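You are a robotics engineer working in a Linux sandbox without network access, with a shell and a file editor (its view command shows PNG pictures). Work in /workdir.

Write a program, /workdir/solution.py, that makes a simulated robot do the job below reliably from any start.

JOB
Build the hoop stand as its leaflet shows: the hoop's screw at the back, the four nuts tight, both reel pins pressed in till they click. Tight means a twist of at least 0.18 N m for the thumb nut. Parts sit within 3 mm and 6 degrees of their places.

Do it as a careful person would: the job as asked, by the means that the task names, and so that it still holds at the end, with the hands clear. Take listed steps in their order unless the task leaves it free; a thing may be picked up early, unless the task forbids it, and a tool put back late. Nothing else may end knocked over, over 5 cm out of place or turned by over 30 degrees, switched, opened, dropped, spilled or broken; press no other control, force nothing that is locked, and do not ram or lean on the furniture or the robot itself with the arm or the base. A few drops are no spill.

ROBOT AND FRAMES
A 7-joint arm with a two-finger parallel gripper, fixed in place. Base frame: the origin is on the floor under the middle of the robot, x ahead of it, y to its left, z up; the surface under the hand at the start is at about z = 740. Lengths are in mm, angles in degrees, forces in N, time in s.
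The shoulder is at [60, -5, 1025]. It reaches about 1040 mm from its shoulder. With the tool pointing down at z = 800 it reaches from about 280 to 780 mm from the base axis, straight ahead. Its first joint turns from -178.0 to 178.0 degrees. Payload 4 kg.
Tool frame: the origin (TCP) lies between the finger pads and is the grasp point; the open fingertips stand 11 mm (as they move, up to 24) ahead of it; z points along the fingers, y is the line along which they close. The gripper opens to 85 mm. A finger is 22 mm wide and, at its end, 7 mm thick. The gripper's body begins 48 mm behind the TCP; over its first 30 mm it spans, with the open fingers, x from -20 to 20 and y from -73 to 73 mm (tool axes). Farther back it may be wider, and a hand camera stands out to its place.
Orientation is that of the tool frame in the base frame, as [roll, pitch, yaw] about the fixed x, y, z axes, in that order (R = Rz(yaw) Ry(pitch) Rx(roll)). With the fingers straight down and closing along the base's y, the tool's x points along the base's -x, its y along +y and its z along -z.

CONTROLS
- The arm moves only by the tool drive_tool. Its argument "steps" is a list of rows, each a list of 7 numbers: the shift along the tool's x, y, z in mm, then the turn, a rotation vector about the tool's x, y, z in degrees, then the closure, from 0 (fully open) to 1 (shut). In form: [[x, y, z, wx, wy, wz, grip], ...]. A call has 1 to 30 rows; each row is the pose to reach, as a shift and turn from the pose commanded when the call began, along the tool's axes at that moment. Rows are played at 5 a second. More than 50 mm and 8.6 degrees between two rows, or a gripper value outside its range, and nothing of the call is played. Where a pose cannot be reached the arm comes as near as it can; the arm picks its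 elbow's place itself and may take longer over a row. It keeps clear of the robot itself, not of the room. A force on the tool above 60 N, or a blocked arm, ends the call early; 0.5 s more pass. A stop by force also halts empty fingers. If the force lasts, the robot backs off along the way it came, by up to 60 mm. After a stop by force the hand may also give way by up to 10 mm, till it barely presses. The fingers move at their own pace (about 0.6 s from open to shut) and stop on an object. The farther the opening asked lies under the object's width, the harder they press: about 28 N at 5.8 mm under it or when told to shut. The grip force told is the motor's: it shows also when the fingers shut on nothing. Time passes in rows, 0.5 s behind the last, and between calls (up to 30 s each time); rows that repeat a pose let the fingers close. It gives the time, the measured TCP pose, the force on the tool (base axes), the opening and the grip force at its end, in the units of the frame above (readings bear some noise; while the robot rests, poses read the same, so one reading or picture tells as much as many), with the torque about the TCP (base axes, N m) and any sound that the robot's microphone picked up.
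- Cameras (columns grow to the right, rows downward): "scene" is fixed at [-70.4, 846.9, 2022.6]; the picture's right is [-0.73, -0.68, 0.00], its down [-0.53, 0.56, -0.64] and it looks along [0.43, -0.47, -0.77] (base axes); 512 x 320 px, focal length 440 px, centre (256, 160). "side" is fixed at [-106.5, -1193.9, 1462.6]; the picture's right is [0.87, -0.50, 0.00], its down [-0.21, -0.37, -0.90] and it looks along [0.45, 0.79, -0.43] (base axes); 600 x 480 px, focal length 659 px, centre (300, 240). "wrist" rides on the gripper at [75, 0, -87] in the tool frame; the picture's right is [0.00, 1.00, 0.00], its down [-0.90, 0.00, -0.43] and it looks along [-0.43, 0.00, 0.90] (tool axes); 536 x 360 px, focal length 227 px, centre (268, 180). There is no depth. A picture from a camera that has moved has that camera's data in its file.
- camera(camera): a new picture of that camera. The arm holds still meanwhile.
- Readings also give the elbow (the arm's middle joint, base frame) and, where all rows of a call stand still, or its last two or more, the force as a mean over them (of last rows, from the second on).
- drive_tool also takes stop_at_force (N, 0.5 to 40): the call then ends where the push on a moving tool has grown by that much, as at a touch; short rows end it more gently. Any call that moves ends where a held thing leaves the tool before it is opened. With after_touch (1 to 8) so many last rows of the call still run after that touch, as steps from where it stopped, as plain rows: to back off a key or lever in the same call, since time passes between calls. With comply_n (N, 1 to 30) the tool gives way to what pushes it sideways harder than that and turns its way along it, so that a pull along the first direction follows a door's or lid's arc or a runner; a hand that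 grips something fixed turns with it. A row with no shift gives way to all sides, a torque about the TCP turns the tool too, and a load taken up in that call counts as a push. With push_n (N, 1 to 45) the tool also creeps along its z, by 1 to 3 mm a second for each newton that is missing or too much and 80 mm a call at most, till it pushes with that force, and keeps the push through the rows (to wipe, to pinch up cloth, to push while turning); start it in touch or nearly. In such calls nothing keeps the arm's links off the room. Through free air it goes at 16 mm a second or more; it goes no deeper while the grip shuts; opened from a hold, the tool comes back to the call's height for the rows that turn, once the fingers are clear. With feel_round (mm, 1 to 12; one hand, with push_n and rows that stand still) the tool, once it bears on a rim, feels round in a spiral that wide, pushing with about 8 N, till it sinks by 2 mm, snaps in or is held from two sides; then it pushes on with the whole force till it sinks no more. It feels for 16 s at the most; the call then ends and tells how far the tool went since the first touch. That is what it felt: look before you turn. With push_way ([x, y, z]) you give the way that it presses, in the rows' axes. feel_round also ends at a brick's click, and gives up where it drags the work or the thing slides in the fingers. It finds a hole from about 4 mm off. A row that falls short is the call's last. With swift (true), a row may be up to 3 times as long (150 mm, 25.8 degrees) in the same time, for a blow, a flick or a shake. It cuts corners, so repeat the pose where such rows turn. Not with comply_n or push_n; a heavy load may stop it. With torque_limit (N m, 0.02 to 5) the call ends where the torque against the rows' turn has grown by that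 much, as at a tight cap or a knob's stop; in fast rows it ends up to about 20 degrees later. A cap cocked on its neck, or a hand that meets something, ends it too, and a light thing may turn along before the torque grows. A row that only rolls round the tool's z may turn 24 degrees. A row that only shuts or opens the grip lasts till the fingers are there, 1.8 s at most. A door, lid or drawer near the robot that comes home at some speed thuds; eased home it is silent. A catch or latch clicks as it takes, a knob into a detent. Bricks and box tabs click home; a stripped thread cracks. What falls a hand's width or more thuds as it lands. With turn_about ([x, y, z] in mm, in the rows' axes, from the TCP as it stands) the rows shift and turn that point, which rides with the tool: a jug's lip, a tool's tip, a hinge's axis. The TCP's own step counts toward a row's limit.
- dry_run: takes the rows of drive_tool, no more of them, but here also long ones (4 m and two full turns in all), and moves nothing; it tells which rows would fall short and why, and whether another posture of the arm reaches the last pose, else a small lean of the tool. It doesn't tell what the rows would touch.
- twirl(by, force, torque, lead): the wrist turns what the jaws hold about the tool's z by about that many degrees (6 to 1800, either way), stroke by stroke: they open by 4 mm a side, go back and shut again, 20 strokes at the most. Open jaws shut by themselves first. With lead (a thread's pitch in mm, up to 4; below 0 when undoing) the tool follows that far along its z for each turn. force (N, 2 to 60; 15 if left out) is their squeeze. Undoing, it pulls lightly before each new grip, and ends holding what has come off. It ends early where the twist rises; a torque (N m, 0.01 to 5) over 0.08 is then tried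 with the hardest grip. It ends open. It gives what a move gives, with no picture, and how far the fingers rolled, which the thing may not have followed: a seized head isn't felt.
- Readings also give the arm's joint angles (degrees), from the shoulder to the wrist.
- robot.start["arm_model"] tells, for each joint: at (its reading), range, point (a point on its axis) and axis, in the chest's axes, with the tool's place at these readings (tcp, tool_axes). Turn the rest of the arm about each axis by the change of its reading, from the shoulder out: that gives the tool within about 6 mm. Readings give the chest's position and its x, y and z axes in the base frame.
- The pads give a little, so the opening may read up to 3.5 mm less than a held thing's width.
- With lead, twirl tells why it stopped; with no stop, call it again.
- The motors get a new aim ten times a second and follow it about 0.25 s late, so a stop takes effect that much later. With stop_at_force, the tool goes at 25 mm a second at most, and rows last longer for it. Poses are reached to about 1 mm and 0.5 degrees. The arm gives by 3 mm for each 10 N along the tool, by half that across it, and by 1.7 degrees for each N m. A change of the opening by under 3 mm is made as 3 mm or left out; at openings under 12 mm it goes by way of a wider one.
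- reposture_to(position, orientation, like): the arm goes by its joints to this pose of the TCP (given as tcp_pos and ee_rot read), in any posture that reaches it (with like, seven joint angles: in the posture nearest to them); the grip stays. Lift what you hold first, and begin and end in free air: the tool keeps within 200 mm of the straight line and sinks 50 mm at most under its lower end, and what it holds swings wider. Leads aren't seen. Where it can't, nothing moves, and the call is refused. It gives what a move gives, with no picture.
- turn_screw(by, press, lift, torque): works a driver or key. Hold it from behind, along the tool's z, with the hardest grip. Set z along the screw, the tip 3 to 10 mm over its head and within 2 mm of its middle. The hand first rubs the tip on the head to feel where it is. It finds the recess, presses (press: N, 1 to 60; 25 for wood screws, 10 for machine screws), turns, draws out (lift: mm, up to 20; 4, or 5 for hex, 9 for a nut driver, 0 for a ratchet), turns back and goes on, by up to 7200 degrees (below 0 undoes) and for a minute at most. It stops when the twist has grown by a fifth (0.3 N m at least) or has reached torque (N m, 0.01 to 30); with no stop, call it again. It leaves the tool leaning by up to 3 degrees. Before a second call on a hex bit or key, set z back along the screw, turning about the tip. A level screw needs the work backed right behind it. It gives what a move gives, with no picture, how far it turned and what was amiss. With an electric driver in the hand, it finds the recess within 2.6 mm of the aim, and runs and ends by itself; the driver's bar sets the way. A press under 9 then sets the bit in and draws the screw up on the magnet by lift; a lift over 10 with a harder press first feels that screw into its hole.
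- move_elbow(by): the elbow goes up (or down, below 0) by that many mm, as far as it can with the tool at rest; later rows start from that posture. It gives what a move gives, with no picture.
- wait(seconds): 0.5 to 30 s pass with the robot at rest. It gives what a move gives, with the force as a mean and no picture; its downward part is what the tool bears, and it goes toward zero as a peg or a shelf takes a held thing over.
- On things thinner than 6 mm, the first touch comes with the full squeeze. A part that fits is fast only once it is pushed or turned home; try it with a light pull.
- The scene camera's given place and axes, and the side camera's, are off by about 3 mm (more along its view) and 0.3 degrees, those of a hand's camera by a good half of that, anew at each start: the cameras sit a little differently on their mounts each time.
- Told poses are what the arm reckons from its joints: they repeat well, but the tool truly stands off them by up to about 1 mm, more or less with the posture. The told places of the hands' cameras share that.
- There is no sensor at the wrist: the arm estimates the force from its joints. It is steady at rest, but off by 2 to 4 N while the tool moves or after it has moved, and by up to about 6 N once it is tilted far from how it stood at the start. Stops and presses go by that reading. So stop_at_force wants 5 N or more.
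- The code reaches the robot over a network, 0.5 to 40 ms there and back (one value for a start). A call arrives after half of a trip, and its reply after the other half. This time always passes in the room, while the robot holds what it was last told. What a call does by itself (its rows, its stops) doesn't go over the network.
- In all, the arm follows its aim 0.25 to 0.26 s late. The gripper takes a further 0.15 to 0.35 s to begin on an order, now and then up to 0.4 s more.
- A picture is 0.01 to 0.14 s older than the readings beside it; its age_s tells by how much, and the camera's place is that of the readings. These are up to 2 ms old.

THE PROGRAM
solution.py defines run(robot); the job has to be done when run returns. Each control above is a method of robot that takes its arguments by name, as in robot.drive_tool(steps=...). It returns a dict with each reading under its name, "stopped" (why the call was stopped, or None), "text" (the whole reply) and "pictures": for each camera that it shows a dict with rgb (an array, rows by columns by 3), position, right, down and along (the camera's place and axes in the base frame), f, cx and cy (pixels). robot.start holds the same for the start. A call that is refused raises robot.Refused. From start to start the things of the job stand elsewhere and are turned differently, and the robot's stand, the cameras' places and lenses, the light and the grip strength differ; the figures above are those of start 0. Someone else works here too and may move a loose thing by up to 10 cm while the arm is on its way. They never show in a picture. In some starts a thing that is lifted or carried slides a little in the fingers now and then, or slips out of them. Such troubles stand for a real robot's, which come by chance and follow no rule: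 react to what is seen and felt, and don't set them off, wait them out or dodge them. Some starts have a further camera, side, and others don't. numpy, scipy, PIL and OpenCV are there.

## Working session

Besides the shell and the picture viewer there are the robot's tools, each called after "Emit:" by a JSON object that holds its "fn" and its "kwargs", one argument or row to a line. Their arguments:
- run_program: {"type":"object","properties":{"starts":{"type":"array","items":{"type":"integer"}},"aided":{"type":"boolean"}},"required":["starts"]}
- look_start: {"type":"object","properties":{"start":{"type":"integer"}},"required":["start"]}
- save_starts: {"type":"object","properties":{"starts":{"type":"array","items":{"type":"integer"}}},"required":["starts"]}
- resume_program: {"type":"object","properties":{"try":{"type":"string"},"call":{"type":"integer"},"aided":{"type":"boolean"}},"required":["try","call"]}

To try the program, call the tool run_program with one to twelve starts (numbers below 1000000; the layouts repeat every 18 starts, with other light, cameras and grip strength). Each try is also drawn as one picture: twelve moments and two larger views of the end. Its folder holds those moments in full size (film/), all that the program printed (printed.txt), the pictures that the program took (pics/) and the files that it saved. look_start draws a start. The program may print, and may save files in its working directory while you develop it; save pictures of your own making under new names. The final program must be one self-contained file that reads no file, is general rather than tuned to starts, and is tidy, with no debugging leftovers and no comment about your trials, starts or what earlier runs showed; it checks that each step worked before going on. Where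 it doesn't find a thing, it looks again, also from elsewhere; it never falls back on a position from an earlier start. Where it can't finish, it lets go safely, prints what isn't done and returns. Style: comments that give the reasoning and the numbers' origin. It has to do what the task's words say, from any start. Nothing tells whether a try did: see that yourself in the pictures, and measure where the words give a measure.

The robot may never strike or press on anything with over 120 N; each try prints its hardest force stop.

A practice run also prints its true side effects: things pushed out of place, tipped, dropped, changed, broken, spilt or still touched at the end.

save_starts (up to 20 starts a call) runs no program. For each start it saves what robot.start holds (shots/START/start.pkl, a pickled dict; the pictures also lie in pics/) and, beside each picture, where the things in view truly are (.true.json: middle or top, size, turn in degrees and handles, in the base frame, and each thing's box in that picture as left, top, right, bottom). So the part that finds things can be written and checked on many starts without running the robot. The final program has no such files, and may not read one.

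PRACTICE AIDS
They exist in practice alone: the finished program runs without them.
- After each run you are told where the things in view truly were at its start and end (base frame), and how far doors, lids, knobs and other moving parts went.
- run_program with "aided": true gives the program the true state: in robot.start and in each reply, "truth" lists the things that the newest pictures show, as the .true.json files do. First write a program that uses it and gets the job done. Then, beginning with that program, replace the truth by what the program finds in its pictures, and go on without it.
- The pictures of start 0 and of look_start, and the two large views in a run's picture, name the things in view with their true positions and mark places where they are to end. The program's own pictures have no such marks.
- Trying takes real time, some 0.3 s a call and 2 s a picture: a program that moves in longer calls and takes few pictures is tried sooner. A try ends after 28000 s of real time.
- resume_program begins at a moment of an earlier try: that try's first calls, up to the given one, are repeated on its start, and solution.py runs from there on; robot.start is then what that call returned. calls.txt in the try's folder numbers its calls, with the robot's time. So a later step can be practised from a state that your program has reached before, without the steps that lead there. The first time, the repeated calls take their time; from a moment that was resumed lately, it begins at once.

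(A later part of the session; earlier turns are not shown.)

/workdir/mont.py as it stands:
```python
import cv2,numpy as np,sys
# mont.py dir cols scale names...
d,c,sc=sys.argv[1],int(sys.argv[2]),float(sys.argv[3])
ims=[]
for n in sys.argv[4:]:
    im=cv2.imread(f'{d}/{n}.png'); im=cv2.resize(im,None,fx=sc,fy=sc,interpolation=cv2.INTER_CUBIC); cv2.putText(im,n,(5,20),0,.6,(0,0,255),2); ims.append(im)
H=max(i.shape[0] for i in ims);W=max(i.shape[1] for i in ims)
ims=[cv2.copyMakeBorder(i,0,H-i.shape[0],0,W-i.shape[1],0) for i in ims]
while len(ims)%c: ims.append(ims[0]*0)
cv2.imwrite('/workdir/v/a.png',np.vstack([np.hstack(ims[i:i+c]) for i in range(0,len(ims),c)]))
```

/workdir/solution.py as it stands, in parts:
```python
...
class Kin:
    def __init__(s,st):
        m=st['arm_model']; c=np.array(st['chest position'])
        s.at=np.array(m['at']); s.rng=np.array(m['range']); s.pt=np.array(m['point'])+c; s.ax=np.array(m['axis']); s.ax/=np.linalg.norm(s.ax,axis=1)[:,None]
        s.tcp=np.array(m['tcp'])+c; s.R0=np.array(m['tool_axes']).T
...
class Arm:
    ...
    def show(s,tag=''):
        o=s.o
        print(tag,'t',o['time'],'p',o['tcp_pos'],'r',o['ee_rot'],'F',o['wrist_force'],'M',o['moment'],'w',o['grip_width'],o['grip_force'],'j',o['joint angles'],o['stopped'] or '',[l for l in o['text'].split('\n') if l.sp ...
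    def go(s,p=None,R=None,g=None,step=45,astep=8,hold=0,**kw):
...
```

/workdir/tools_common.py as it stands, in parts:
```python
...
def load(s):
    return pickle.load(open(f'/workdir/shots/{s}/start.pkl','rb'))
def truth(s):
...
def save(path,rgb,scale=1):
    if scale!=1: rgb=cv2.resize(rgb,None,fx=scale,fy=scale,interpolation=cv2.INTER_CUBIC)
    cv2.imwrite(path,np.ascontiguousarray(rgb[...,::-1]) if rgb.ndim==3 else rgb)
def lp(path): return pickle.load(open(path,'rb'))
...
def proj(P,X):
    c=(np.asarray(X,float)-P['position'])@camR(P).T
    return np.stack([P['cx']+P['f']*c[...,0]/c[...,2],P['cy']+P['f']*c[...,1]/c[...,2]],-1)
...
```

View /workdir/v/a.png

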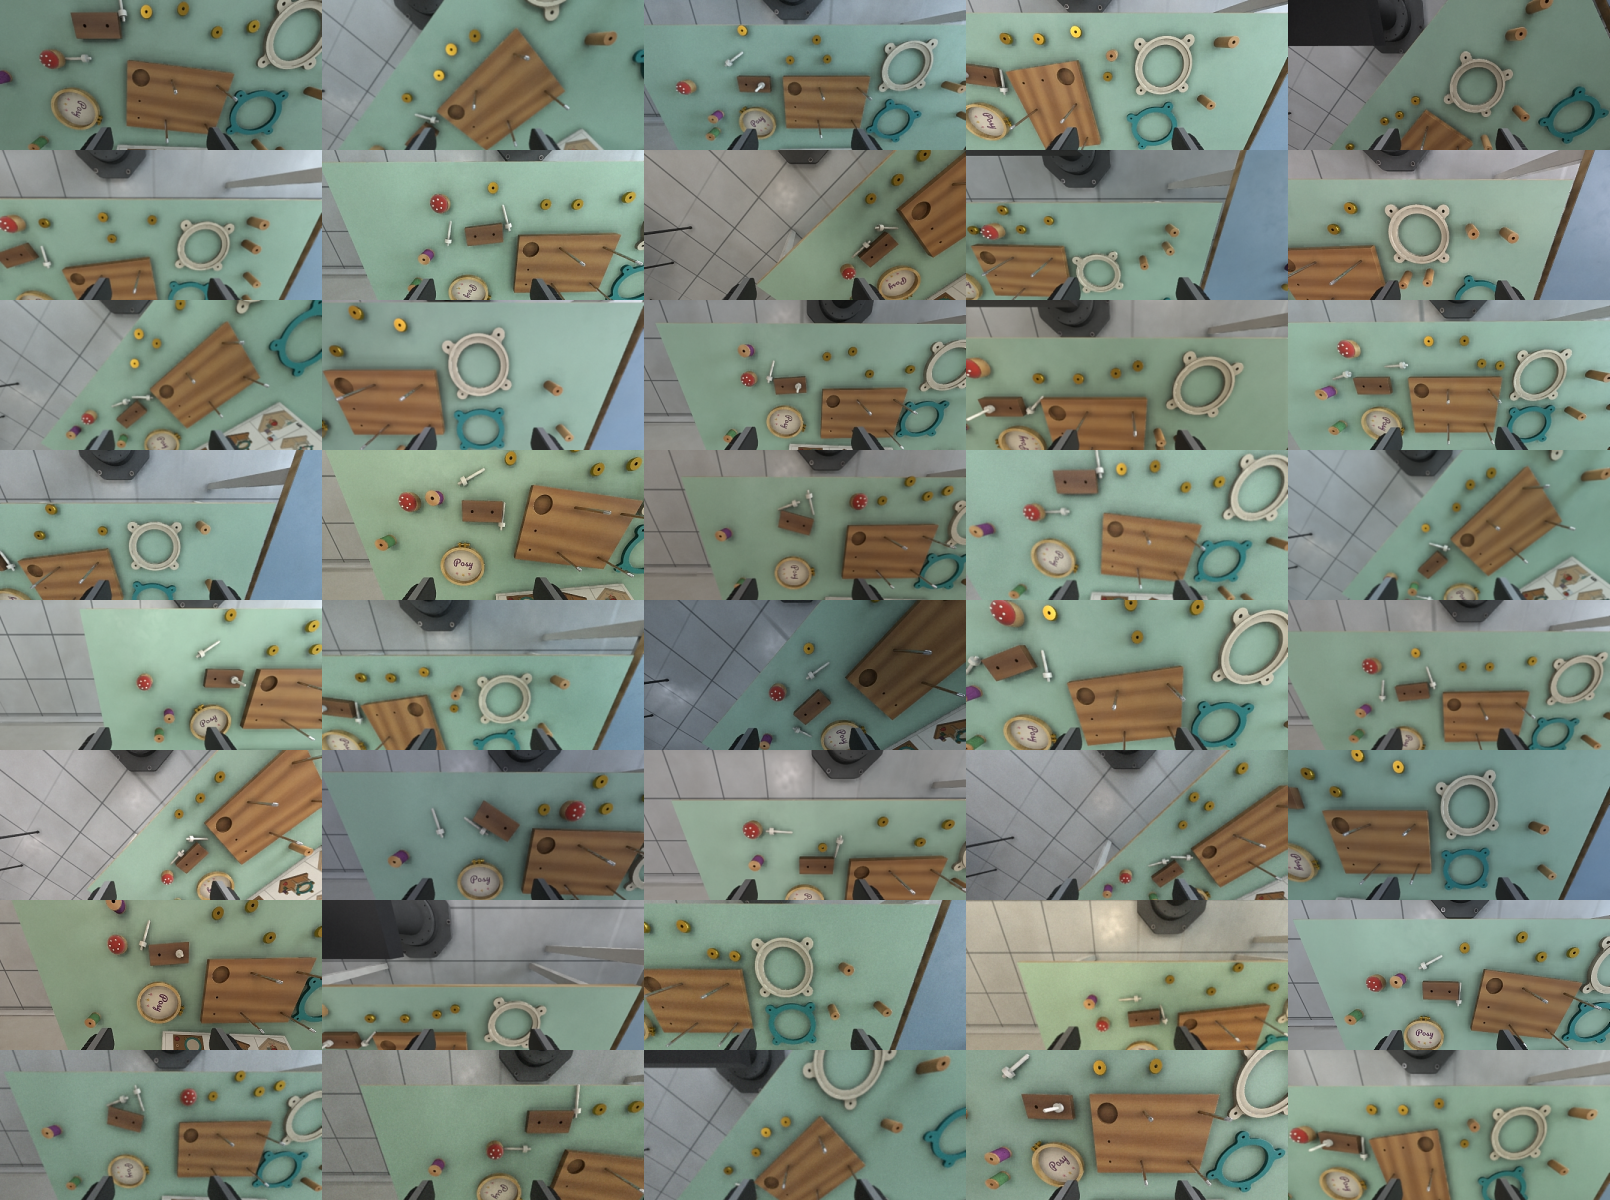

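```bash
cd /workdir; cat > col2.py <<'E'
from tools_common import *
S=sorted(int(s) for s in os.listdir('shots'))
fm=np.load('fm.npy')
FING=np.zeros((360,536),np.uint8)
cv2.fillPoly(FING,[np.array([(0,360),(0,292),(62,276),(100,268),(152,220),(170,210),(194,210),(196,245),(168,312),(182,345),(205,324),(331,324),(354,345),(368,312),(340,245),(342,210),(366,210),(384,220),(436,268),(474,276),(536,292),(536,360)])],1)
save('v/fm.png',np.dstack([np.clip(fm*2,0,255),np.clip(fm*2,0,255),FING*120]).astype(np.uint8),2)
def feat(rgb):
    L=np.log(rgb.astype(np.float32)+6)
    return np.stack([L[...,0]-L[...,1],L[...,2]-L[...,1],L.mean(-1)],-1)
def ring(c,r,z,n=24,a0=0):
    a=np.arange(n)*2*np.pi/n+a0; return np.stack([c[0]+r*np.cos(a),c[1]+r*np.sin(a),0*a+z],-1)
D={}
mats=[]
for s in S:
    P=load(s)['pictures']['wrist']; F=feat(cv2.GaussianBlur(P['rgb'],(0,0),.6)); T=truth(s)
    def samp(X):
        uv=np.round(proj(P,X)-.5).astype(int); ok=(uv[:,0]>=0)&(uv[:,0]<536)&(uv[:,1]>=0)&(uv[:,1]<360); uv=uv[ok]; uv=uv[FING[uv[:,1],uv[:,0]]==0]
        return F[uv[:,1],uv[:,0]]
    g=-F[...,0]-F[...,1]
    pts=np.vstack([ring(t['centre'],45,740) for t in T if t['name'] in('thumb nut','stand pillar','purple floss reel','green floss reel')])
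    m=samp(pts)
    if len(m)<10: continue
    mat=np.median(m,0); mats.append(mat)
    def add(n,X):
        v=samp(X)
        if len(v)>3: D.setdefault(n,[]).append(np.median(v,0)-mat)
    for t in T:
        c=np.array(t['centre']); n=t['name']
        cam=np.arctan2(*(P['position']-c)[1::-1]); obl=np.hypot(*(P['position']-c)[:2])/(P['position'][2]-c[2])
        def side(r,z): 
            a=cam+np.linspace(-.8,.8,7); return np.stack([c[0]+r*np.cos(a),c[1]+r*np.sin(a),0*a+z],-1)
        if n=='stand pillar':
            add('pillar top',ring(c,8,795)); add('pillar hole',ring(c,.5,795))
            if obl>.35: add('pillar side',side(12,770))
        elif n=='thumb nut': add('nut',ring(c,8,754))
        elif 'reel' in n and 'floss' in n:
            add('reel top',ring(c,10,782))
            if obl>.4: add(n,side(15,760))
        elif n=='pincushion': add('cushion',ring(c,16,772))
        elif n=='clamp ring': add(n,ring(c,59,749))
        elif n=='seat ring': add(n,ring(c,58,748)); add('mat in',ring(c,30,740))
        elif n=='embroidery hoop': add('hoop',ring(c,59,756)); add('cloth',ring(c,38,742))
        elif n=='hoop stand base': add('base',ring(c,50,760))
print('mat',np.percentile(mats,[0,5,50,95,100],axis=0).T.round(2))
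for n,v in D.items(): print(f'{n:18s}',len(v),*[np.percentile(np.array(v)[:,k],[2,15,50,85,98]).round(2) for k in range(3)])
E
python3 col2.py
```

```text
mat [[-0.24 -0.22 -0.18 -0.13 -0.08]
 [-0.21 -0.17 -0.11 -0.06 -0.05]
 [ 4.66  4.8   4.96  5.12  5.23]]
base               58 [0.43 0.44 0.46 0.47 0.48] [-0.29 -0.29 -0.28 -0.26 -0.22] [-0.44 -0.41 -0.37 -0.3  -0.25]
seat ring          36 [0.19 0.19 0.2  0.21 0.21] [-0.01 -0.01 -0.    0.01  0.02] [0.04 0.12 0.15 0.2  0.23]
mat in             35 [-0.03 -0.02 -0.01 -0.    0.  ] [-0.01 -0.    0.    0.01  0.02] [-0.03 -0.    0.03  0.07  0.14]
hoop               53 [0.27 0.29 0.31 0.33 0.34] [-0.29 -0.27 -0.24 -0.21 -0.12] [-0.37 -0.2  -0.13 -0.04  0.06]
cloth              53 [0.21 0.22 0.23 0.24 0.29] [-0.25 -0.03 -0.02 -0.    0.01] [-0.17  0.01  0.07  0.11  0.17]
clamp ring         45 [-0.64 -0.56 -0.49 -0.41 -0.3 ] [0.05 0.08 0.09 0.1  0.12] [-0.52 -0.49 -0.44 -0.39 -0.28]
pillar top         89 [0.26 0.33 0.38 0.42 0.44] [-0.27 -0.25 -0.21 -0.16 -0.11] [-0.24 -0.21 -0.13 -0.05  0.06]
pillar hole        84 [0.34 0.4  0.44 0.64 0.81] [-0.85 -0.45 -0.3  -0.22 -0.16] [-2.11 -1.43 -0.46 -0.18  0.03]
pillar side        87 [0.33 0.34 0.38 0.41 0.43] [-0.33 -0.3  -0.27 -0.24 -0.21] [-0.73 -0.67 -0.53 -0.37 -0.21]
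reel top           61 [0.38 0.39 0.41 0.45 0.46] [-0.28 -0.28 -0.25 -0.22 -0.2 ] [-0.29 -0.24 -0.17 -0.07 -0.04]
green floss reel   33 [-0.26 -0.25 -0.24 -0.21 -0.2 ] [-0.3  -0.29 -0.27 -0.27 -0.23] [-0.66 -0.58 -0.52 -0.4  -0.31]
cushion            39 [0.55 0.68 0.8  0.89 1.05] [-0.01 -0.    0.01  0.02  0.04] [-0.72 -0.6  -0.5  -0.38 -0.33]
nut                206 [0.32 0.36 0.39 0.42 0.44] [-0.94 -0.88 -0.83 -0.74 -0.67] [-0.7  -0.58 -0.45 -0.23  0.04]
purple floss reel  28 [0.63 0.66 0.68 0.69 0.7 ] [0.57 0.59 0.61 0.63 0.64] [-0.68 -0.57 -0.48 -0.39 -0.3 ]
```

View /workdir/v/fm.png

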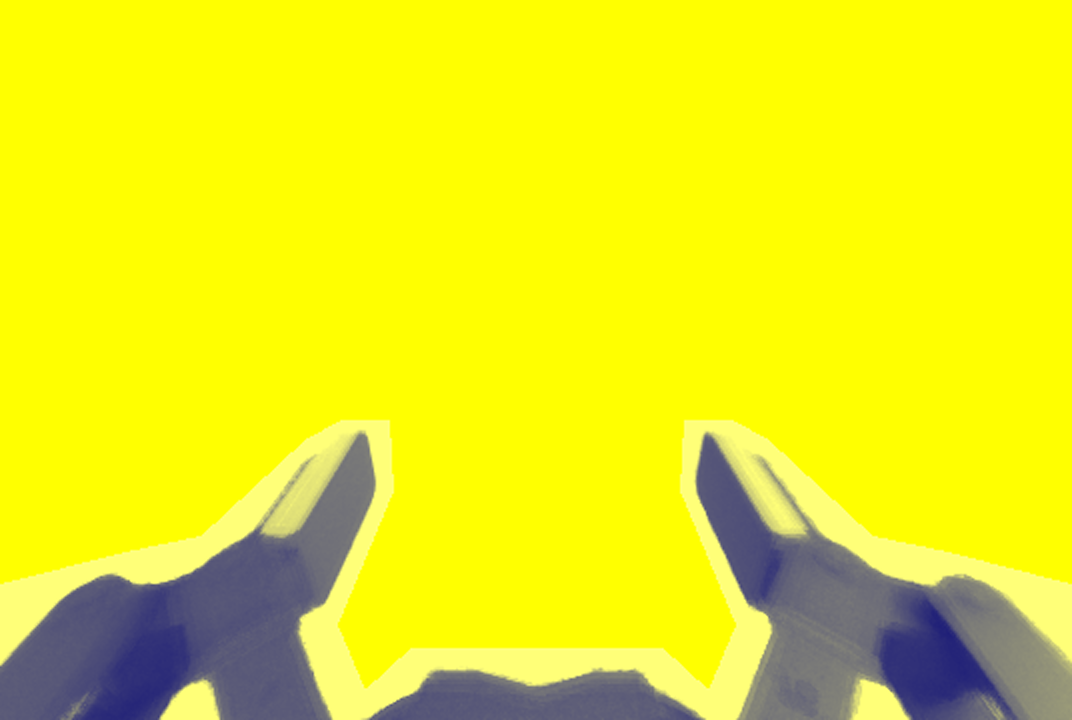

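```bash
cd /workdir; mkdir -p src; cat > src/a_geom.py <<'E'
import cv2
import numpy as np
from scipy.spatial.transform import Rotation

TABLE = 740.0
UP = np.array([0.0, 0.0, 1.0])


def rot(vector):
    """Rotation matrix of a rotation vector in degrees."""
    return cv2.Rodrigues(np.radians(np.asarray(vector, float)))[0]


def rotvec(matrix):
    return Rotation.from_matrix(matrix).as_rotvec(degrees=True)


def wrap(angle, period=360.0):
    return (angle + period / 2) % period - period / 2


def heading(angle):
    return np.array([np.cos(np.radians(angle)), np.sin(np.radians(angle)), 0.0])


def bearing(vector):
    return float(np.degrees(np.arctan2(vector[1], vector[0])))


def apart(a, b):
    """Distance between two places as seen from above."""
    return float(np.hypot(a[0] - b[0], a[1] - b[1]))


class Pose:
    """A rigid frame: origin p, and axes in the columns of R."""

    def __init__(self, p, R=None):
        self.p = np.array(p, float)
        self.R = np.eye(3) if R is None else np.array(R, float)

    @staticmethod
    def flat(x, y, yaw=0.0, z=TABLE):
        return Pose([x, y, z], rot([0, 0, yaw]))

    def __call__(self, points):
        return np.asarray(points, float) @ self.R.T + self.p

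    def __matmul__(self, other):
        return Pose(self(other.p), self.R @ other.R)

    def inverse(self):
        return Pose(-self.R.T @ self.p, self.R.T)

    def shifted(self, by):
        return Pose(self.p + by, self.R)

    def stepped(self, step):
        """This frame after a shift and a turn (six numbers) along its own axes."""
        return self @ Pose(step[:3], rot(step[3:]))

    @property
    def yaw(self):
        return bearing(self.R[:, 0])

    @property
    def lean(self):
        """Angle between the frame's z and the vertical."""
        return float(np.degrees(np.arccos(np.clip(self.R[2, 2], -1, 1))))

E
cat > src/b_view.py <<'E'

# ---------------------------------------------------------------- pictures

# Colours as (log R/G, log B/G) less those of the green mat, which takes out the light's cast
# and the exposure: middle and spread of each, measured on the parts.
COLOURS = {
    "mat": ((0.0, 0.0), (0.06, 0.06)),
    "cream": ((0.2, 0.02), (0.05, 0.07)),
    "wood": ((0.41, -0.25), (0.11, 0.11)),
    "teal": ((-0.5, 0.09), (0.2, 0.08)),
    "green": ((-0.24, -0.28), (0.12, 0.11)),
    "purple": ((0.66, 0.58), (0.25, 0.22)),
    "red": ((0.85, 0.01), (0.22, 0.09)),
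    "brass": ((0.39, -0.85), (0.16, 0.2)),
}

# Outline of the open gripper's left half in the hand camera's picture, with 5 px to spare.
OPEN_HAND = [(268, 360), (0, 360), (0, 290), (62, 276), (100, 268), (152, 220), (170, 210),
             (194, 210), (196, 245), (168, 312), (182, 345), (205, 324), (268, 324)]

# The hand camera in the tool frame; its axes are the picture's right, down and line of sight.
CAMERA = Pose([75, 0, -87], np.array([[0, 1, 0], [-0.9022, 0, -0.4314], [-0.4314, 0, 0.9022]]).T)


def chroma(rgb):
    """log R/G, log B/G and log brightness of each pixel; the 6 keeps black from blowing up."""
    level = np.log(rgb + 6)
    return np.dstack([level[..., 0] - level[..., 1], level[..., 2] - level[..., 1], level.mean(2)])


class View:
    """A picture of the hand camera, with the camera's place and a map of each colour."""

    def __init__(self, picture, mount=None, mat=None):
        axes = np.array([picture[key] for key in ("right", "down", "along")], float).T
        self.told = Pose(picture["position"], Rotation.from_matrix(axes).as_matrix())
        self.camera = self.told if mount is None else self.told.stepped(mount)
        self.f = picture["f"]
        self.centre = np.array([picture["cx"], picture["cy"]]) - 0.5
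        self.rgb = picture["rgb"].astype(np.float32)
        self.clear = np.ones(self.rgb.shape[:2], np.float32)
        half = np.array(OPEN_HAND)
        cv2.fillPoly(self.clear, [half, half * [-1, 1] + [self.rgb.shape[1], 0]], 0)
        self.tone = chroma(cv2.GaussianBlur(self.rgb, (0, 0), 0.7))
        self.mat = self.mat_tone(mat)
        self.tone -= self.mat
        self.maps = {}

    def mat_tone(self, known):
        """The commonest pale green in the picture; the known tone if there is too little of it."""
        tones = self.tone[self.clear > 0]
        green = -tones[:, 0] - tones[:, 1]
        tones = tones[(tones[:, 0] < -0.02) & (tones[:, 1] < 0.02) & (green > 0.17) & (green < 0.45)]
        if len(tones) < 3000:
            return np.float32([-0.18, -0.11, 4.95]) if known is None else known
        middle = np.median(tones, 0)
        return np.median(tones[np.abs(tones[:, :2] - middle[:2]).max(1) < 0.06], 0)

    def colour(self, name):
        """1 where this colour is the likeliest, 0 elsewhere. Names may be joined by '+'."""
        if not self.maps:
            misfit = np.array([(((self.tone[..., :2] - np.float32(middle)) / np.float32(spread)) ** 2).sum(2)
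                               for middle, spread in COLOURS.values()])
            best = np.where(misfit.min(0) < 9, misfit.argmin(0), -1)
            self.maps = {key: (best == i).astype(np.float32) for i, key in enumerate(COLOURS)}
            self.maps["cream"] *= self.tone[..., 2] > -0.6
            self.maps["dark"] = (self.tone[..., 2] < -0.95).astype(np.float32)
        if name not in self.maps:
            self.maps[name] = np.max([self.maps[key] for key in name.split("+")], 0)
        return self.maps[name]

    def project(self, points, camera=None):
        camera = camera or self.camera
        local = (np.asarray(points, float) - camera.p) @ camera.R
        return self.centre + self.f * local[..., :2] / np.maximum(local[..., 2:], 1e-3)

    def on_plane(self, pixels, z):
        """Where these pixels' rays meet the level plane at height z."""
        flat = (np.asarray(pixels, float) - self.centre) / self.f
        rays = np.concatenate([flat, np.ones(flat.shape[:-1] + (1,))], -1) @ self.camera.R.T
        return self.camera.p + rays * (z - self.camera.p[2]) / np.minimum(rays[..., 2:], -1e-3)

    @staticmethod
    def sample(image, pixels, method=cv2.INTER_LINEAR):
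        """Values of an image at a two-dimensional array of pixels; 0 outside it."""
        pixels = np.clip(pixels, -9, 9999).astype(np.float32)
        return cv2.remap(image, pixels[..., 0], pixels[..., 1], method)

    def from_above(self, image, corner, size, step, z):
        """The image laid onto the level plane at z: rows along y, columns along x, from corner."""
        lens = np.array([[self.f, 0, self.centre[0]], [0, self.f, self.centre[1]], [0, 0, 1]])
        plane = np.column_stack([[step, 0, 0], [0, step, 0], np.r_[corner, z] - self.camera.p])
        return cv2.warpPerspective(image, lens @ self.camera.R.T @ plane, size,
                                   flags=cv2.INTER_LINEAR | cv2.WARP_INVERSE_MAP)


# ---------------------------------------------------------------- fitting outlines

class Edge:
    """Points along an upright wall's top edge in a part's frame, and the way out of the material.

    A 'hole' is darker than the face round it. An 'outline' parts the part's colour from whatever
    is behind it; where the wall faces the camera that happens at the wall's foot, if it is given.
    """

    def __init__(self, points, outward, role, colour=None, foot=None):
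        self.points, self.outward = np.array(points, float), np.array(outward, float)
        self.role, self.colour, self.foot = role, colour, foot

    @staticmethod
    def circle(x, y, z, radius, role, colour=None, foot=None, arc=(0, 360)):
        """A round edge; with a radius below zero the material is outside it."""
        count = int(np.clip(abs(radius) * (arc[1] - arc[0]) / 110, 20 * (arc[1] - arc[0]) / 360, 120))
        ways = np.array([heading(a) for a in np.linspace(*arc, count, endpoint=False)])
        return Edge([x, y, z] + abs(radius) * ways, np.sign(radius) * ways, role, colour, foot)

    @staticmethod
    def box(length, width, z, colour):
        points, outward = [], []
        for angle, reach, half in ((0, length, width), (90, width, length),
                                   (180, length, width), (270, width, length)):
            for along in np.arange(4 - half / 2, half / 2 - 3, 4.0):
                points.append(heading(angle) * reach / 2 + heading(angle + 90) * along + z * UP)
                outward.append(heading(angle))
        return Edge(points, outward, "outline", colour, 0.0)

    def measure(self, view, pose, camera, window):
        """Looks for this edge within `window` px of where it should be.

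        Returns the edge's points that are in sight, their normals in the picture, the pixels at
        which the edge was found, and whether it was.
        """
        points, outward = self.points.copy(), self.outward
        if self.role == "outline":
            facing = ((pose.inverse()(camera.p) - points) * outward).sum(1) > 0
            if self.foot is None:
                points, outward = points[~facing], outward[~facing]
            else:
                points[facing, 2] = self.foot
        if not len(points):
            return points, np.zeros((0, 2)), np.zeros((0, 2)), np.zeros(0, bool)
        pixels = view.project(pose(points), camera)
        tangent = view.project(pose(points + 0.1 * np.cross(UP, outward)), camera) - pixels
        normal = tangent[:, ::-1] * [1, -1] / (np.linalg.norm(tangent, axis=1)[:, None] + 1e-9)
        normal *= np.sign(((view.project(pose(points + 0.1 * outward), camera) - pixels) * normal).sum(1))[:, None]

        # Profiles across the edge in quarter pixels; `gap` samples (1.75 px) is clear of the blur.
        gap = 7
        offsets = np.arange(-int(4 * window) - gap, int(4 * window) + gap + 1) / 4
        grid = pixels[:, None] + offsets[None, :, None] * normal[:, None]
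        seen = view.sample(view.clear, grid).min(1) > 0.99
        profile = cv2.GaussianBlur(view.sample(view.rgb, grid, cv2.INTER_CUBIC), (0, 1), 2.0, sigmaY=1e-3)
        slope = np.gradient(profile, axis=1)[:, gap:-gap] * 4
        if self.role == "hole":
            strength = np.maximum(-slope.sum(2) / np.sqrt(3), 0)
            gate = 1.0
        else:
            change = profile[:, 2 * gap:] - profile[:, :-2 * gap]
            strength = np.maximum((slope * change).sum(2) / (np.linalg.norm(change, axis=2) + 1e-6), 0)
            own = view.sample(view.colour(self.colour), grid)
            gate = own[:, :-2 * gap] * (1 - own[:, 2 * gap:]) if self.role == "outline" else own[:, :-2 * gap]
        offsets = offsets[gap:-gap]
        peak = np.zeros(strength.shape, bool)
        peak[:, 1:-1] = (strength[:, 1:-1] >= strength[:, :-2]) & (strength[:, 1:-1] > strength[:, 2:])
        merit = strength * gate * peak * np.exp(-0.5 * (offsets / window) ** 2)
        best = np.clip(merit.argmax(1), 1, len(offsets) - 2)
        rows = np.arange(len(points))
        left, middle, right = (strength[rows, best + k] for k in (-1, 0, 1))
        offset = offsets[best] + np.clip((right - left) / (4 * middle - 2 * left - 2 * right + 1e-6), -1, 1) / 4
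        found = merit[rows, best] > 2.0
        return points[seen], normal[seen], (pixels + offset[:, None] * normal)[seen], found[seen]


class Fit:
    """A part's pose, the share of its outline in sight that agrees, and that outline's size."""

    def __init__(self, pose, share, count, mount=None, spread=None):
        self.pose, self.share, self.count, self.mount, self.spread = pose, share, count, mount, spread


def fit_edges(views, edges, pose, leeway, windows=(4, 2.5, 1.5, 1.5), frame=None, mount=None):
    """Moves a part until its edges lie on those in the pictures.

    leeway: how far (mm, degrees) the pose may be off along and about the axes of `frame`, which
    is the part's own if none is given. With `mount`, the camera's seat on the hand is fitted too.
    """
    frame = frame or pose
    inside = frame.inverse() @ pose
    leeway = np.r_[leeway, np.zeros(6) if mount is None else [1.8] * 3 + [0.2] * 3]
    free = np.flatnonzero(leeway)
    state = np.r_[np.zeros(6), np.zeros(6) if mount is None else mount]

    def placed(state):
        return (frame.stepped(state[:6]) @ inside,
                [view.camera if mount is None else view.told.stepped(state[6:]) for view in views])

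    for window in windows:
        now, cameras = placed(state)
        marks = [[np.concatenate(column) for column in zip(*(edge.measure(view, now, camera, window)
                                                             for edge in edges))]
                 for view, camera in zip(views, cameras)]
        found = np.concatenate([mark[3] for mark in marks])
        if found.sum() < 8:
            return Fit(pose, 0.0, 0, mount)

        def misses(state):
            now, cameras = placed(state)
            return np.concatenate([((view.project(now(points), camera) - pixels) * normal).sum(1)
                                   for view, camera, (points, normal, pixels, _) in zip(views, cameras, marks)])

        for softness in (window / 2, window / 3, window / 4):
            miss = misses(state)
            slopes = np.array([(misses(state + 0.01 * np.eye(12)[i]) - miss) / 0.01 for i in free]).T
            # Neighbouring points share their errors, so each counts as if it were 0.7 px off.
            weight = found / (1 + (miss / softness) ** 2) ** 2 / 0.7 ** 2
            normal = slopes.T @ (weight[:, None] * slopes) + np.diag(leeway[free] ** -2.0)
            state[free] -= np.linalg.solve(normal, slopes.T @ (weight * miss) + state[free] / leeway[free] ** 2)
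    good = found & (np.abs(misses(state)) < 0.8)
    spread = np.zeros(12)
    spread[free] = np.sqrt(np.diag(np.linalg.inv(normal)))
    return Fit(placed(state)[0], float(good.mean()), int(good.sum()), state[6:], spread)

E
cat > dev.py <<'E'
import glob,pickle,os,json,numpy as np,cv2
for f in sorted(glob.glob('/workdir/src/*.py')): exec(compile(open(f).read(),f,'exec'),globals())
from tools_common import load,truth,save,lp
np.set_printoptions(precision=2,suppress=True,linewidth=200)
def pic(run,n):
    P=json.load(open(f'{run}/pics/{n:03d}_wrist.json')); P['rgb']=cv2.imread(f'{run}/pics/{n:03d}_wrist.png')[...,::-1].copy(); return P
PAL={'mat':(0,110,60),'cream':(255,255,220),'wood':(170,100,40),'teal':(0,200,220),'green':(0,255,0),'purple':(200,0,255),'red':(255,0,0),'brass':(255,220,0)}
def labels(v):
    im=np.zeros(v.rgb.shape,np.uint8)
    for k,c in PAL.items(): im[v.colour(k)>0]=c
    im[v.clear==0]//=2
    return im
def draw(v,edges,pose,sc=3,mount=None,im=None,window=1.5):
    cam=v.camera if mount is None else v.told.stepped(mount)
    if im is None: im=cv2.resize(v.rgb.astype(np.uint8),None,fx=sc,fy=sc,interpolation=cv2.INTER_CUBIC)
    for e in edges:
        pts,n,px,f=e.measure(v,pose,cam,window)
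        if not len(pts): continue
        q=v.project(pose(pts),cam)
        for a,b,ok in zip(q,px,f):
            good=ok and np.linalg.norm(a-b)<.8
            cv2.circle(im,tuple(np.round(((a+.5)*sc-.5)*16).astype(int).tolist()),16,(0,255,0) if good else (255,0,0),-1,cv2.LINE_AA,4)
    return im
def tile(ims,c,path='/workdir/v/a.png'):
    H=max(i.shape[0] for i in ims);W=max(i.shape[1] for i in ims)
    ims=[cv2.copyMakeBorder(np.ascontiguousarray(i),0,H-i.shape[0],0,W-i.shape[1],0) for i in ims]
    while len(ims)%c: ims.append(ims[0]*0)
    save(path,np.vstack([np.hstack(ims[i:i+c]) for i in range(0,len(ims),c)]))
E
cat > t1.py <<'E'
from dev import *
ims=[]
for s in (18,19,20):
    d=f'runs/004_start{s}/'; T=lp(d+'truth.pkl'); b=T[0]
    V=[View(lp(d+f'c{i}.pkl')['P']) for i in range(6)]
    E=[Edge.box(270,190,20,'wood')]
    pose=Pose.flat(*b['centre'][:2],b['yaw'])
    f=fit_edges(V,E,pose,[5,5,5,0,0,2],mount=np.zeros(6))
    print(s,b['centre'],b['yaw'],f.pose.p,round(f.pose.yaw,2),round(f.share,2),f.count,f.mount,f.spread)
    for v in V:
        v.camera=v.told.stepped(f.mount)
        g=fit_edges([v],E,f.pose,[5,5,5,0,0,2]); out=[g.pose.p-f.pose.p,round(g.pose.yaw-f.pose.yaw,2),round(g.share,2),g.count]
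        g=fit_edges([v],E,f.pose,[5,5,0,0,0,2])
        for (x,y,r,role) in ((100,60,3.3,'hole'),(100,6,3.3,'hole'),(100,-58,23,'hole')):
            h=fit_edges([v],[Edge.circle(0,0,20,-r,role)],g.pose@Pose([x,y,0]),[3,3,0,0,0,0]); out+=[g.pose.inverse()(h.pose.p)[:2],round(h.share,1)]
        print('  ',*out)
    if s==20: ims=[draw(v,E,f.pose,1.5) for v in V[1:3]]+[cv2.resize(labels(v),None,fx=1.5,fy=1.5) for v in V[1:3]]
tile(ims,2)
E
python3 t1.py
```

```text
18 [497.0, 2.0, 801.0] -91.0 [496.08   2.07 740.78] -91.52 0.95 996 [ 0.6  -2.66 -2.35 -0.03  0.06  0.01] [0.08 0.06 0.73 0.   0.   0.14 0.39 0.46 0.7  0.07 0.06 0.14]
   [ 0.12  0.09 -0.27] -0.01 0.99 221 [100.03  61.69] 1.0 [99.99  7.75] 1.0 [100.08 -56.03] 1.0
   [-0.04 -0.07  0.09] 0.02 0.96 214 [100.32  62.1 ] 1.0 [100.29   7.99] 1.0 [100.19 -56.1 ] 1.0
   [-0.03 -0.49 -0.26] 0.02 0.96 136 [100.18  62.04] 1.0 [100.3    7.84] 1.0 [100.16 -56.05] 1.0
   [ 0.01 -0.03 -0.02] -0.07 0.93 132 [100.  60.] 0.0 [100.   6.] 0.0 [100. -58.] 0.0
   [-0.13  0.11  0.19] 0.06 0.96 149 [100.    61.95] 1.0 [100.35   7.89] 1.0 [100.09 -56.11] 1.0
   [-0.06  0.15 -0.04] -0.06 0.94 147 [100.19  61.98] 1.0 [100.32   7.98] 1.0 [100. -58.] 0.0
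19 [580.0, 3.0, 801.0] -88.0 [579.65   3.39 741.83] -88.07 0.96 987 [-0.66 -0.15  2.3  -0.02 -0.08 -0.1 ] [0.08 0.06 0.72 0.   0.   0.13 0.37 0.45 0.69 0.07 0.06 0.13]
   [ 0.03  0.13 -0.17] -0.03 0.98 219 [99.97 62.01] 1.0 [100.18   7.8 ] 1.0 [ 99.85 -56.23] 1.0
   [-0.08 -0.04  0.19] 0.01 0.96 215 [100.    61.94] 1.0 [99.9   7.71] 1.0 [ 99.74 -56.39] 1.0
   [0.02 0.26 0.34] 0.03 0.96 134 [100.16  62.  ] 1.0 [100.14   7.83] 1.0 [ 99.94 -56.21] 1.0
   [ 0.1  -0.25  0.36] -0.01 0.94 130 [100.  60.] 0.0 [100.   6.] 0.0 [100. -58.] 0.0
   [ 0.1  -0.07 -0.01] -0.0 0.95 144 [100.04  62.1 ] 1.0 [100.15   8.01] 1.0 [ 99.91 -56.07] 1.0
   [-0.08  0.02 -0.24] -0.01 0.95 144 [99.77 62.2 ] 1.0 [99.87  8.05] 1.0 [100. -58.] 0.0
20 [519.0, 374.0, 801.0] -48.0 [519.92 372.72 740.2 ] -47.99 0.96 982 [ 0.46 -0.22  3.29 -0.21  0.13  0.07] [0.08 0.06 0.71 0.   0.   0.13 0.38 0.44 0.68 0.07 0.06 0.13]
   [0.03 0.02 0.02] -0.02 0.99 221 [99.99 62.18] 1.0 [99.94  7.76] 1.0 [ 99.94 -56.17] 1.0
   [-0.07 -0.04 -0.09] 0.03 0.96 212 [100.01  62.17] 1.0 [99.99  7.94] 1.0 [ 99.92 -56.18] 1.0
   [-0.03  0.2   0.17] 0.03 0.96 134 [100.06  61.87] 1.0 [100.03   7.95] 1.0 [ 99.77 -56.34] 1.0
   [ 0.06 -0.25  0.09] -0.05 0.94 130 [100.  60.] 0.0 [100.   6.] 0.0 [100. -58.] 0.0
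   [-0.24  0.02  0.26] 0.07 0.97 146 [100.07  62.1 ] 1.0 [100.24   7.91] 1.0 [ 99.86 -56.17] 1.0
   [0.18 0.08 0.02] -0.0 0.95 143 [100.14  62.01] 1.0 [100.12   7.74] 1.0 [100. -58.] 0.0
```

View /workdir/v/a.png

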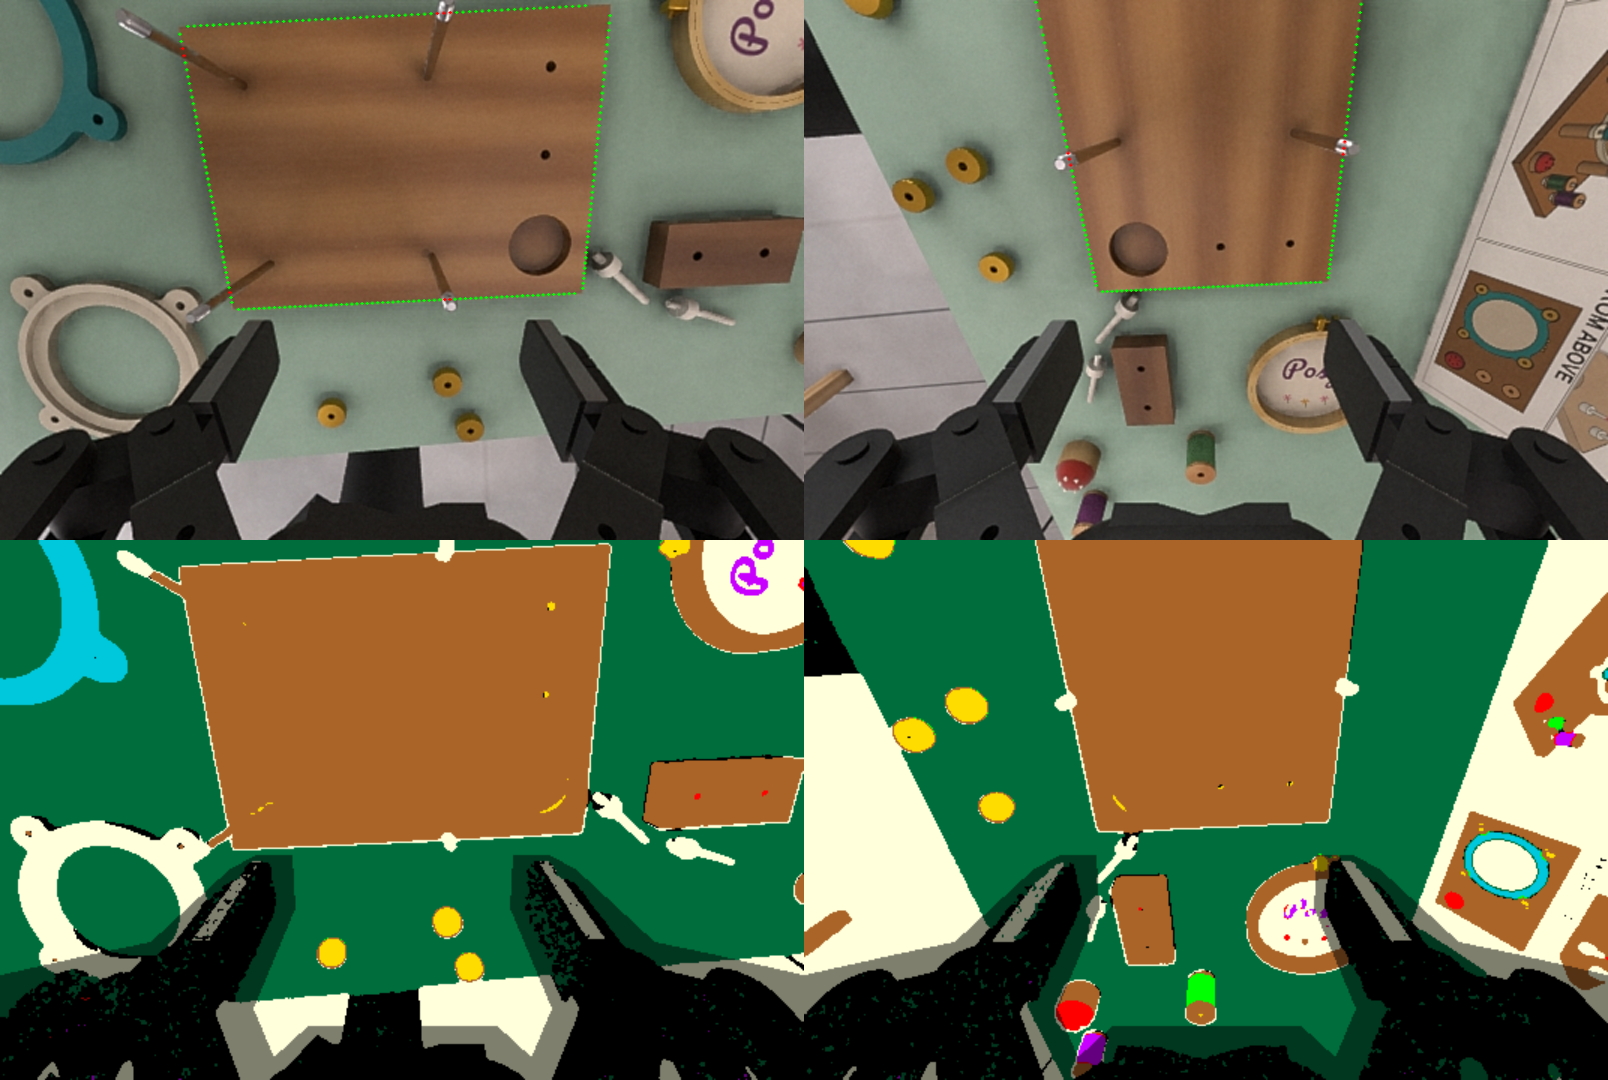

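```bash
cd /workdir; sed -i 's/\[1.8\] \* 3 + \[0.2\] \* 3/[1.8, 1.8, 3.0, 0.2, 0.2, 0.2]/' src/b_view.py
cat > src/d_arm.py <<'E'

# ---------------------------------------------------------------- the arm

def tool(place, yaw, tilt=0.0):
    """The tool pointing down with its camera side toward yaw, the fingers leaning that way by tilt."""
    side = heading(yaw)
    return Pose(place, np.column_stack([side, np.cross(-UP, side), -UP]) @ rot([0, tilt, 0]))


class Chain:
    """The arm's joints, for telling what it can reach with its elbow straight up."""

    def __init__(self, start):
        model, chest = start["arm_model"], np.array(start["chest position"])
        self.at, self.range = np.array(model["at"]), np.array(model["range"])
        self.points = np.array(model["point"]) + chest
        self.axes = np.array([axis / np.linalg.norm(axis) for axis in model["axis"]])
        self.tool = Pose(model["tcp"] + chest, Rotation.from_matrix(np.array(model["tool_axes"]).T).as_matrix())
        self.foot = self.points[0] * [1, 1, 0]

    def azimuth(self, place):
        return bearing(np.asarray(place[:2]) - self.foot[:2])

    def radius(self, place):
        return apart(place, self.foot)

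    def forward(self, angles):
        link, points, axes = Pose(np.zeros(3)), [], []
        for point, axis, turn in zip(self.points, self.axes, angles - self.at):
            points.append(link(point))
            axes.append(link.R @ axis)
            R = rot(axis * turn)
            link = link @ Pose(point - R @ point, R)
        return link @ self.tool, np.array(points), np.array(axes)

    def solve(self, pose, near=None):
        """Joint angles for this pose with the third joint near 0, or None."""
        if near is None:
            azimuth = self.azimuth(pose.p - 310 * pose.R[:, 2])
            near = [azimuth, 40, 0, 80, 0, 60, wrap(bearing(pose.R[:, 1]) + 90 - azimuth)]
        angles = np.array(near, float)
        low, high = self.range[:, 0] + 1.5, self.range[:, 1] - 1.5
        low[3] = 14
        for _ in range(40):
            now, points, axes = self.forward(angles)
            error = np.r_[(pose.p - now.p) / 300, cv2.Rodrigues(pose.R @ now.R.T)[0].ravel()]
            slopes = np.vstack([np.cross(axes, now.p - points).T / 300, axes.T, 0.03 * np.eye(7)[2]])
            wanted = np.r_[error, -0.03 * np.radians(angles[2])]
            step = np.degrees(np.linalg.solve(slopes.T @ slopes + 1e-4 * np.eye(7), slopes.T @ wanted))
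            moved = np.clip(angles + step * min(1, 20 / (np.abs(step).max() + 1e-9)), low, high) - angles
            angles += moved
            if np.abs(moved).max() < 0.05:
                break
        return angles if np.linalg.norm(error) < 0.004 else None

E
cat > e4.py <<'E'
import pickle
class A:
    def __init__(s,robot):
        s.r=robot; s.take(robot.start); s.g=0.; s.k=Chain(robot.start); s.f=open('log.txt','w')
    def take(s,o):
        s.o=o; s.pose=Pose(o['tcp_pos'],Rotation.from_euler('xyz',o['ee_rot'],degrees=True).as_matrix()); s.q=np.array(o['joint angles']); return o
    def show(s,tag=''):
        o=s.o
        print(tag,'t',o['time'],'p',o['tcp_pos'],'r',o['ee_rot'],'F',o['wrist_force'],'w',o['grip_width'],o['grip_force'],'j',o['joint angles'],o['stopped'] or '',[l for l in o['text'].split('\n') if l.split(':')[0] not in ('time','tcp_pos','ee_rot','wrist_force','moment','grip_width','grip_force','joint angles','elbow','chest position','chest axes',"joints allow a turn about the tool's z of")],file=s.f,flush=True)
    def drive(s,poses,**kw):
        for i in range(0,len(poses),30):
            rows=[]
            for P in poses[i:i+30]:
                d=s.pose.inverse()@P; rows.append([*map(float,d.p),*map(float,rotvec(d.R)),float(s.g)])
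            s.take(s.r.drive_tool(steps=rows,**kw))
    def go(s,T,hold=0,step=45,**kw):
        d=s.pose.inverse()@T; w=rotvec(d.R); n=int(max(1,np.ceil(np.linalg.norm(d.p)/step),np.ceil(np.linalg.norm(w)/8)))
        s.drive([s.pose.stepped(np.r_[d.p,w]*min(k/n,1)) for k in range(1,n+1+hold)],**kw)
    def arc(s,T):
        q0=s.k.solve(s.pose,s.q); q1=s.k.solve(T)
        P=[s.k.forward(q0+(q1-q0)*t)[0] for t in np.linspace(0,1,21)]
        n=int(np.ceil(max(max(np.linalg.norm(a.p-b.p)/44,np.linalg.norm(rotvec(a.R.T@b.R))/7.5) for a,b in zip(P,P[1:]))*20))
        P=[s.k.forward(q0+(q1-q0)*t)[0] for t in np.linspace(0,1,n+1)[1:]]
        for i in range(0,len(P),20): s.drive(P[i:i+20])
    def post(s,T):
        s.take(s.r.reposture_to(position=T.p.tolist(),orientation=Rotation.from_matrix(T.R).as_euler('xyz',degrees=True).tolist(),like=s.k.solve(T).tolist()))
    def pic(s,name,cam='wrist'):
        s.take(s.r.wait(seconds=.5))
        o=s.r.camera(camera=cam); P=o['pictures'][cam]
        pickle.dump(dict(P=P,tcp=s.pose.p,R=s.pose.R,w=s.o['grip_width']),open(name+'.pkl','wb')); cv2.imwrite(name+'.png',P['rgb'][...,::-1]); s.show(name)
        return P
def campose(c,yaw,tilt):
    T=tool([0,0,0],yaw,tilt); return T.shifted(np.array(c,float)-T(CAMERA.p))
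def run(robot):
    a=A(robot); T={}
    for t in robot.start['truth']: T.setdefault(t['name'],[]).append(t)
    pickle.dump(robot.start['truth'],open('truth.pkl','wb'))
    b=np.array(T['hoop stand base'][0]['centre']); az=a.k.azimuth(b)
    a.post(campose([b[0],b[1],1080],az,10)); a.pic('c0')
    for i,(dy,h,tilt) in enumerate(((-120,1010,0),(0,1000,20),(120,1010,0),(0,1000,-10))):
        a.arc(campose([b[0],b[1],h],az+dy,tilt)); a.pic(f'c{i+1}')
    for name,c in (('seat',T['seat ring'][0]['centre']),('clamp',T['clamp ring'][0]['centre']),('hoop',T['embroidery hoop'][0]['centre']),('reel',T['green floss reel'][0]['centre']),('cush',T['pincushion'][0]['centre']),('pin',T['reel pin'][0]['centre']),('pin2',[360,-340,740]),('pillar',T['stand pillar'][1]['centre']),('nut',T['thumb nut'][1]['centre'])):
        c=np.array(c,float); az=a.k.azimuth(c)
        for j,(off,side,tilt,h) in enumerate(((0,0,15,930),(110,0,0,915),(20,90,8,925))):
            P=campose([*(c+heading(az)*off+heading(az+90)*side)[:2],h],az,tilt)
            if a.k.solve(P) is None: continue
            if j==0: a.go(Pose([*a.pose.p[:2],930],a.pose.R)); a.arc(Pose([*P.p[:2],930],P.R))
            if name in('nut',) or (name=='seat' and j==2): P=P.shifted([0,0,60])
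            a.go(P); a.pic(f'{name}{j}')
    a.go(Pose([*a.pose.p[:2],930],a.pose.R)); P=tool([420,-380,900],-45); a.arc(P); a.show('before')
    rng=np.random.default_rng(0)
    for k in range(4):
        G=P.shifted(rng.uniform(-15,15,3))
        for j in range(4):
            a.go(G,hold=j//2); print('  err',np.round(a.pose.p-G.p,2),np.round(rotvec(a.pose.R@G.R.T),2),file=a.f)
    a.go(tool([480,-400,830],-45,20))
    for g in (.2,.4,.55,.7,.8,.9,1):
        a.g=g; a.go(a.pose,hold=5); a.pic(f'g{int(g*100)}')
    a.go(tool([400,-500,1000],-120,0))
    for g in (1,.7,.4,0):
        a.g=g; a.go(a.pose,hold=5); a.pic(f'sg{int(g*100)}','side')
    a.go(tool([400,-500,1000],-30,0)); a.pic('sgx','side')
E
cat > mk.sh <<'E'
#!/bin/bash
cat src/*.py "$@" > solution.py
E
./mk.sh e4.py
```

```text
(no output)
```

Emit:
{"fn": "run_program", "kwargs": {
  "starts": [4],
  "aided": true
}}

```text
start 4: the program ran to its end; ended at 174 s after 157 calls; force stops 0; side effects: none; picture: runs/007_start4/film.png
truly, at the start (base frame, mm): hoop stand base middle [508.0, -43.0, 801.0], turned -89.0 degrees; seat ring middle [344.0, 209.0, 746.0], turned -85.0 degrees; embroidery hoop middle [545.0, -304.0, 748.0], turned -15.0 degrees; clamp ring middle [534.0, 190.0, 744.0], turned -88.0 degrees; stand pillar middle [694.0, 318.0, 767.0], turned 48.0 degrees; stand pillar middle [417.0, 438.0, 767.0], turned 111.0 degrees; stand pillar middle [694.0, 378.0, 767.0], turned -83.0 degrees; stand pillar middle [442.0, 344.0, 767.0], turned 13.0 degrees; purple floss reel middle [299.0, -402.0, 761.0], turned -90.0 degrees; green floss reel middle [594.0, -516.0, 761.0], turned -101.0 degrees; pincushion middle [381.0, -413.0, 760.0], turned -141.0 degrees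; thumb nut middle [352.0, 85.0, 747.0], turned -97.0 degrees; thumb nut middle [366.0, -37.0, 747.0], turned -13.0 degrees; thumb nut middle [301.0, -99.0, 747.0], turned 154.0 degrees; thumb nut middle [315.0, -173.0, 747.0], turned -26.0 degrees; reel pin middle [401.0, -259.0, 785.0], turned -86.0 degrees
truly, at the end (base frame, mm): hoop stand base middle [508.0, -43.0, 801.0], turned -89.0 degrees; seat ring middle [344.0, 209.0, 746.0], turned -85.0 degrees; embroidery hoop middle [545.0, -304.0, 748.0], turned -15.0 degrees; clamp ring middle [534.0, 190.0, 744.0], turned -88.0 degrees; stand pillar middle [694.0, 318.0, 767.0], turned 48.0 degrees; stand pillar middle [417.0, 438.0, 767.0], turned 111.0 degrees; stand pillar middle [694.0, 378.0, 767.0], turned -83.0 degrees; stand pillar middle [442.0, 344.0, 767.0], turned 13.0 degrees; purple floss reel middle [299.0, -402.0, 761.0], turned -90.0 degrees; green floss reel middle [594.0, -516.0, 761.0], turned -101.0 degrees; pincushion middle [381.0, -413.0, 760.0], turned -141.0 degrees; thumb nut middle [352.0, 85.0, 747.0], turned -97.0 degrees; thumb nut middle [366.0, -37.0, 747.0], turned -13.0 degrees; thumb nut middle [301.0, -99.0, 747.0], turned 154.0 degrees; thumb nut middle [315.0, -173.0, 747.0], turned -26.0 degrees; reel pin middle [403.0, -240.0, 785.0], turned -86.0 degrees
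```

```bash
cd /workdir; cut -c1-200 runs/005*/log.txt | sed 's/F \[[^]]*\]//; s/\[.mean.*//'; python3 mont.py runs/005_start4 4 .8 seat0 seat1 hoop1 reel1 cush0 cush1 pin0 pin1 pin20 pin21 g55 g100
```

```text
cut: 'runs/005*/log.txt': No such file or directory
[ WARN:0@0.006] global loadsave.cpp:275 findDecoder imread_('runs/005_start4/seat0.png'): can't open/read file: check file path/integrity
Traceback (most recent call last):
  File "/workdir/mont.py", line 6, in <module>
    im=cv2.imread(f'{d}/{n}.png'); im=cv2.resize(im,None,fx=sc,fy=sc,interpolation=cv2.INTER_CUBIC); cv2.putText(im,n,(5,20),0,.6,(0,0,255),2); ims.append(im)
                                      ~~~~~~~~~~^^^^^^^^^^^^^^^^^^^^^^^^^^^^^^^^^^^^^^^^^^^^^^^^^^^
cv2.error: OpenCV(4.12.0) /io/opencv/modules/imgproc/src/resize.cpp:4208: error: (-215:Assertion failed) !ssize.empty() in function 'resize'
```

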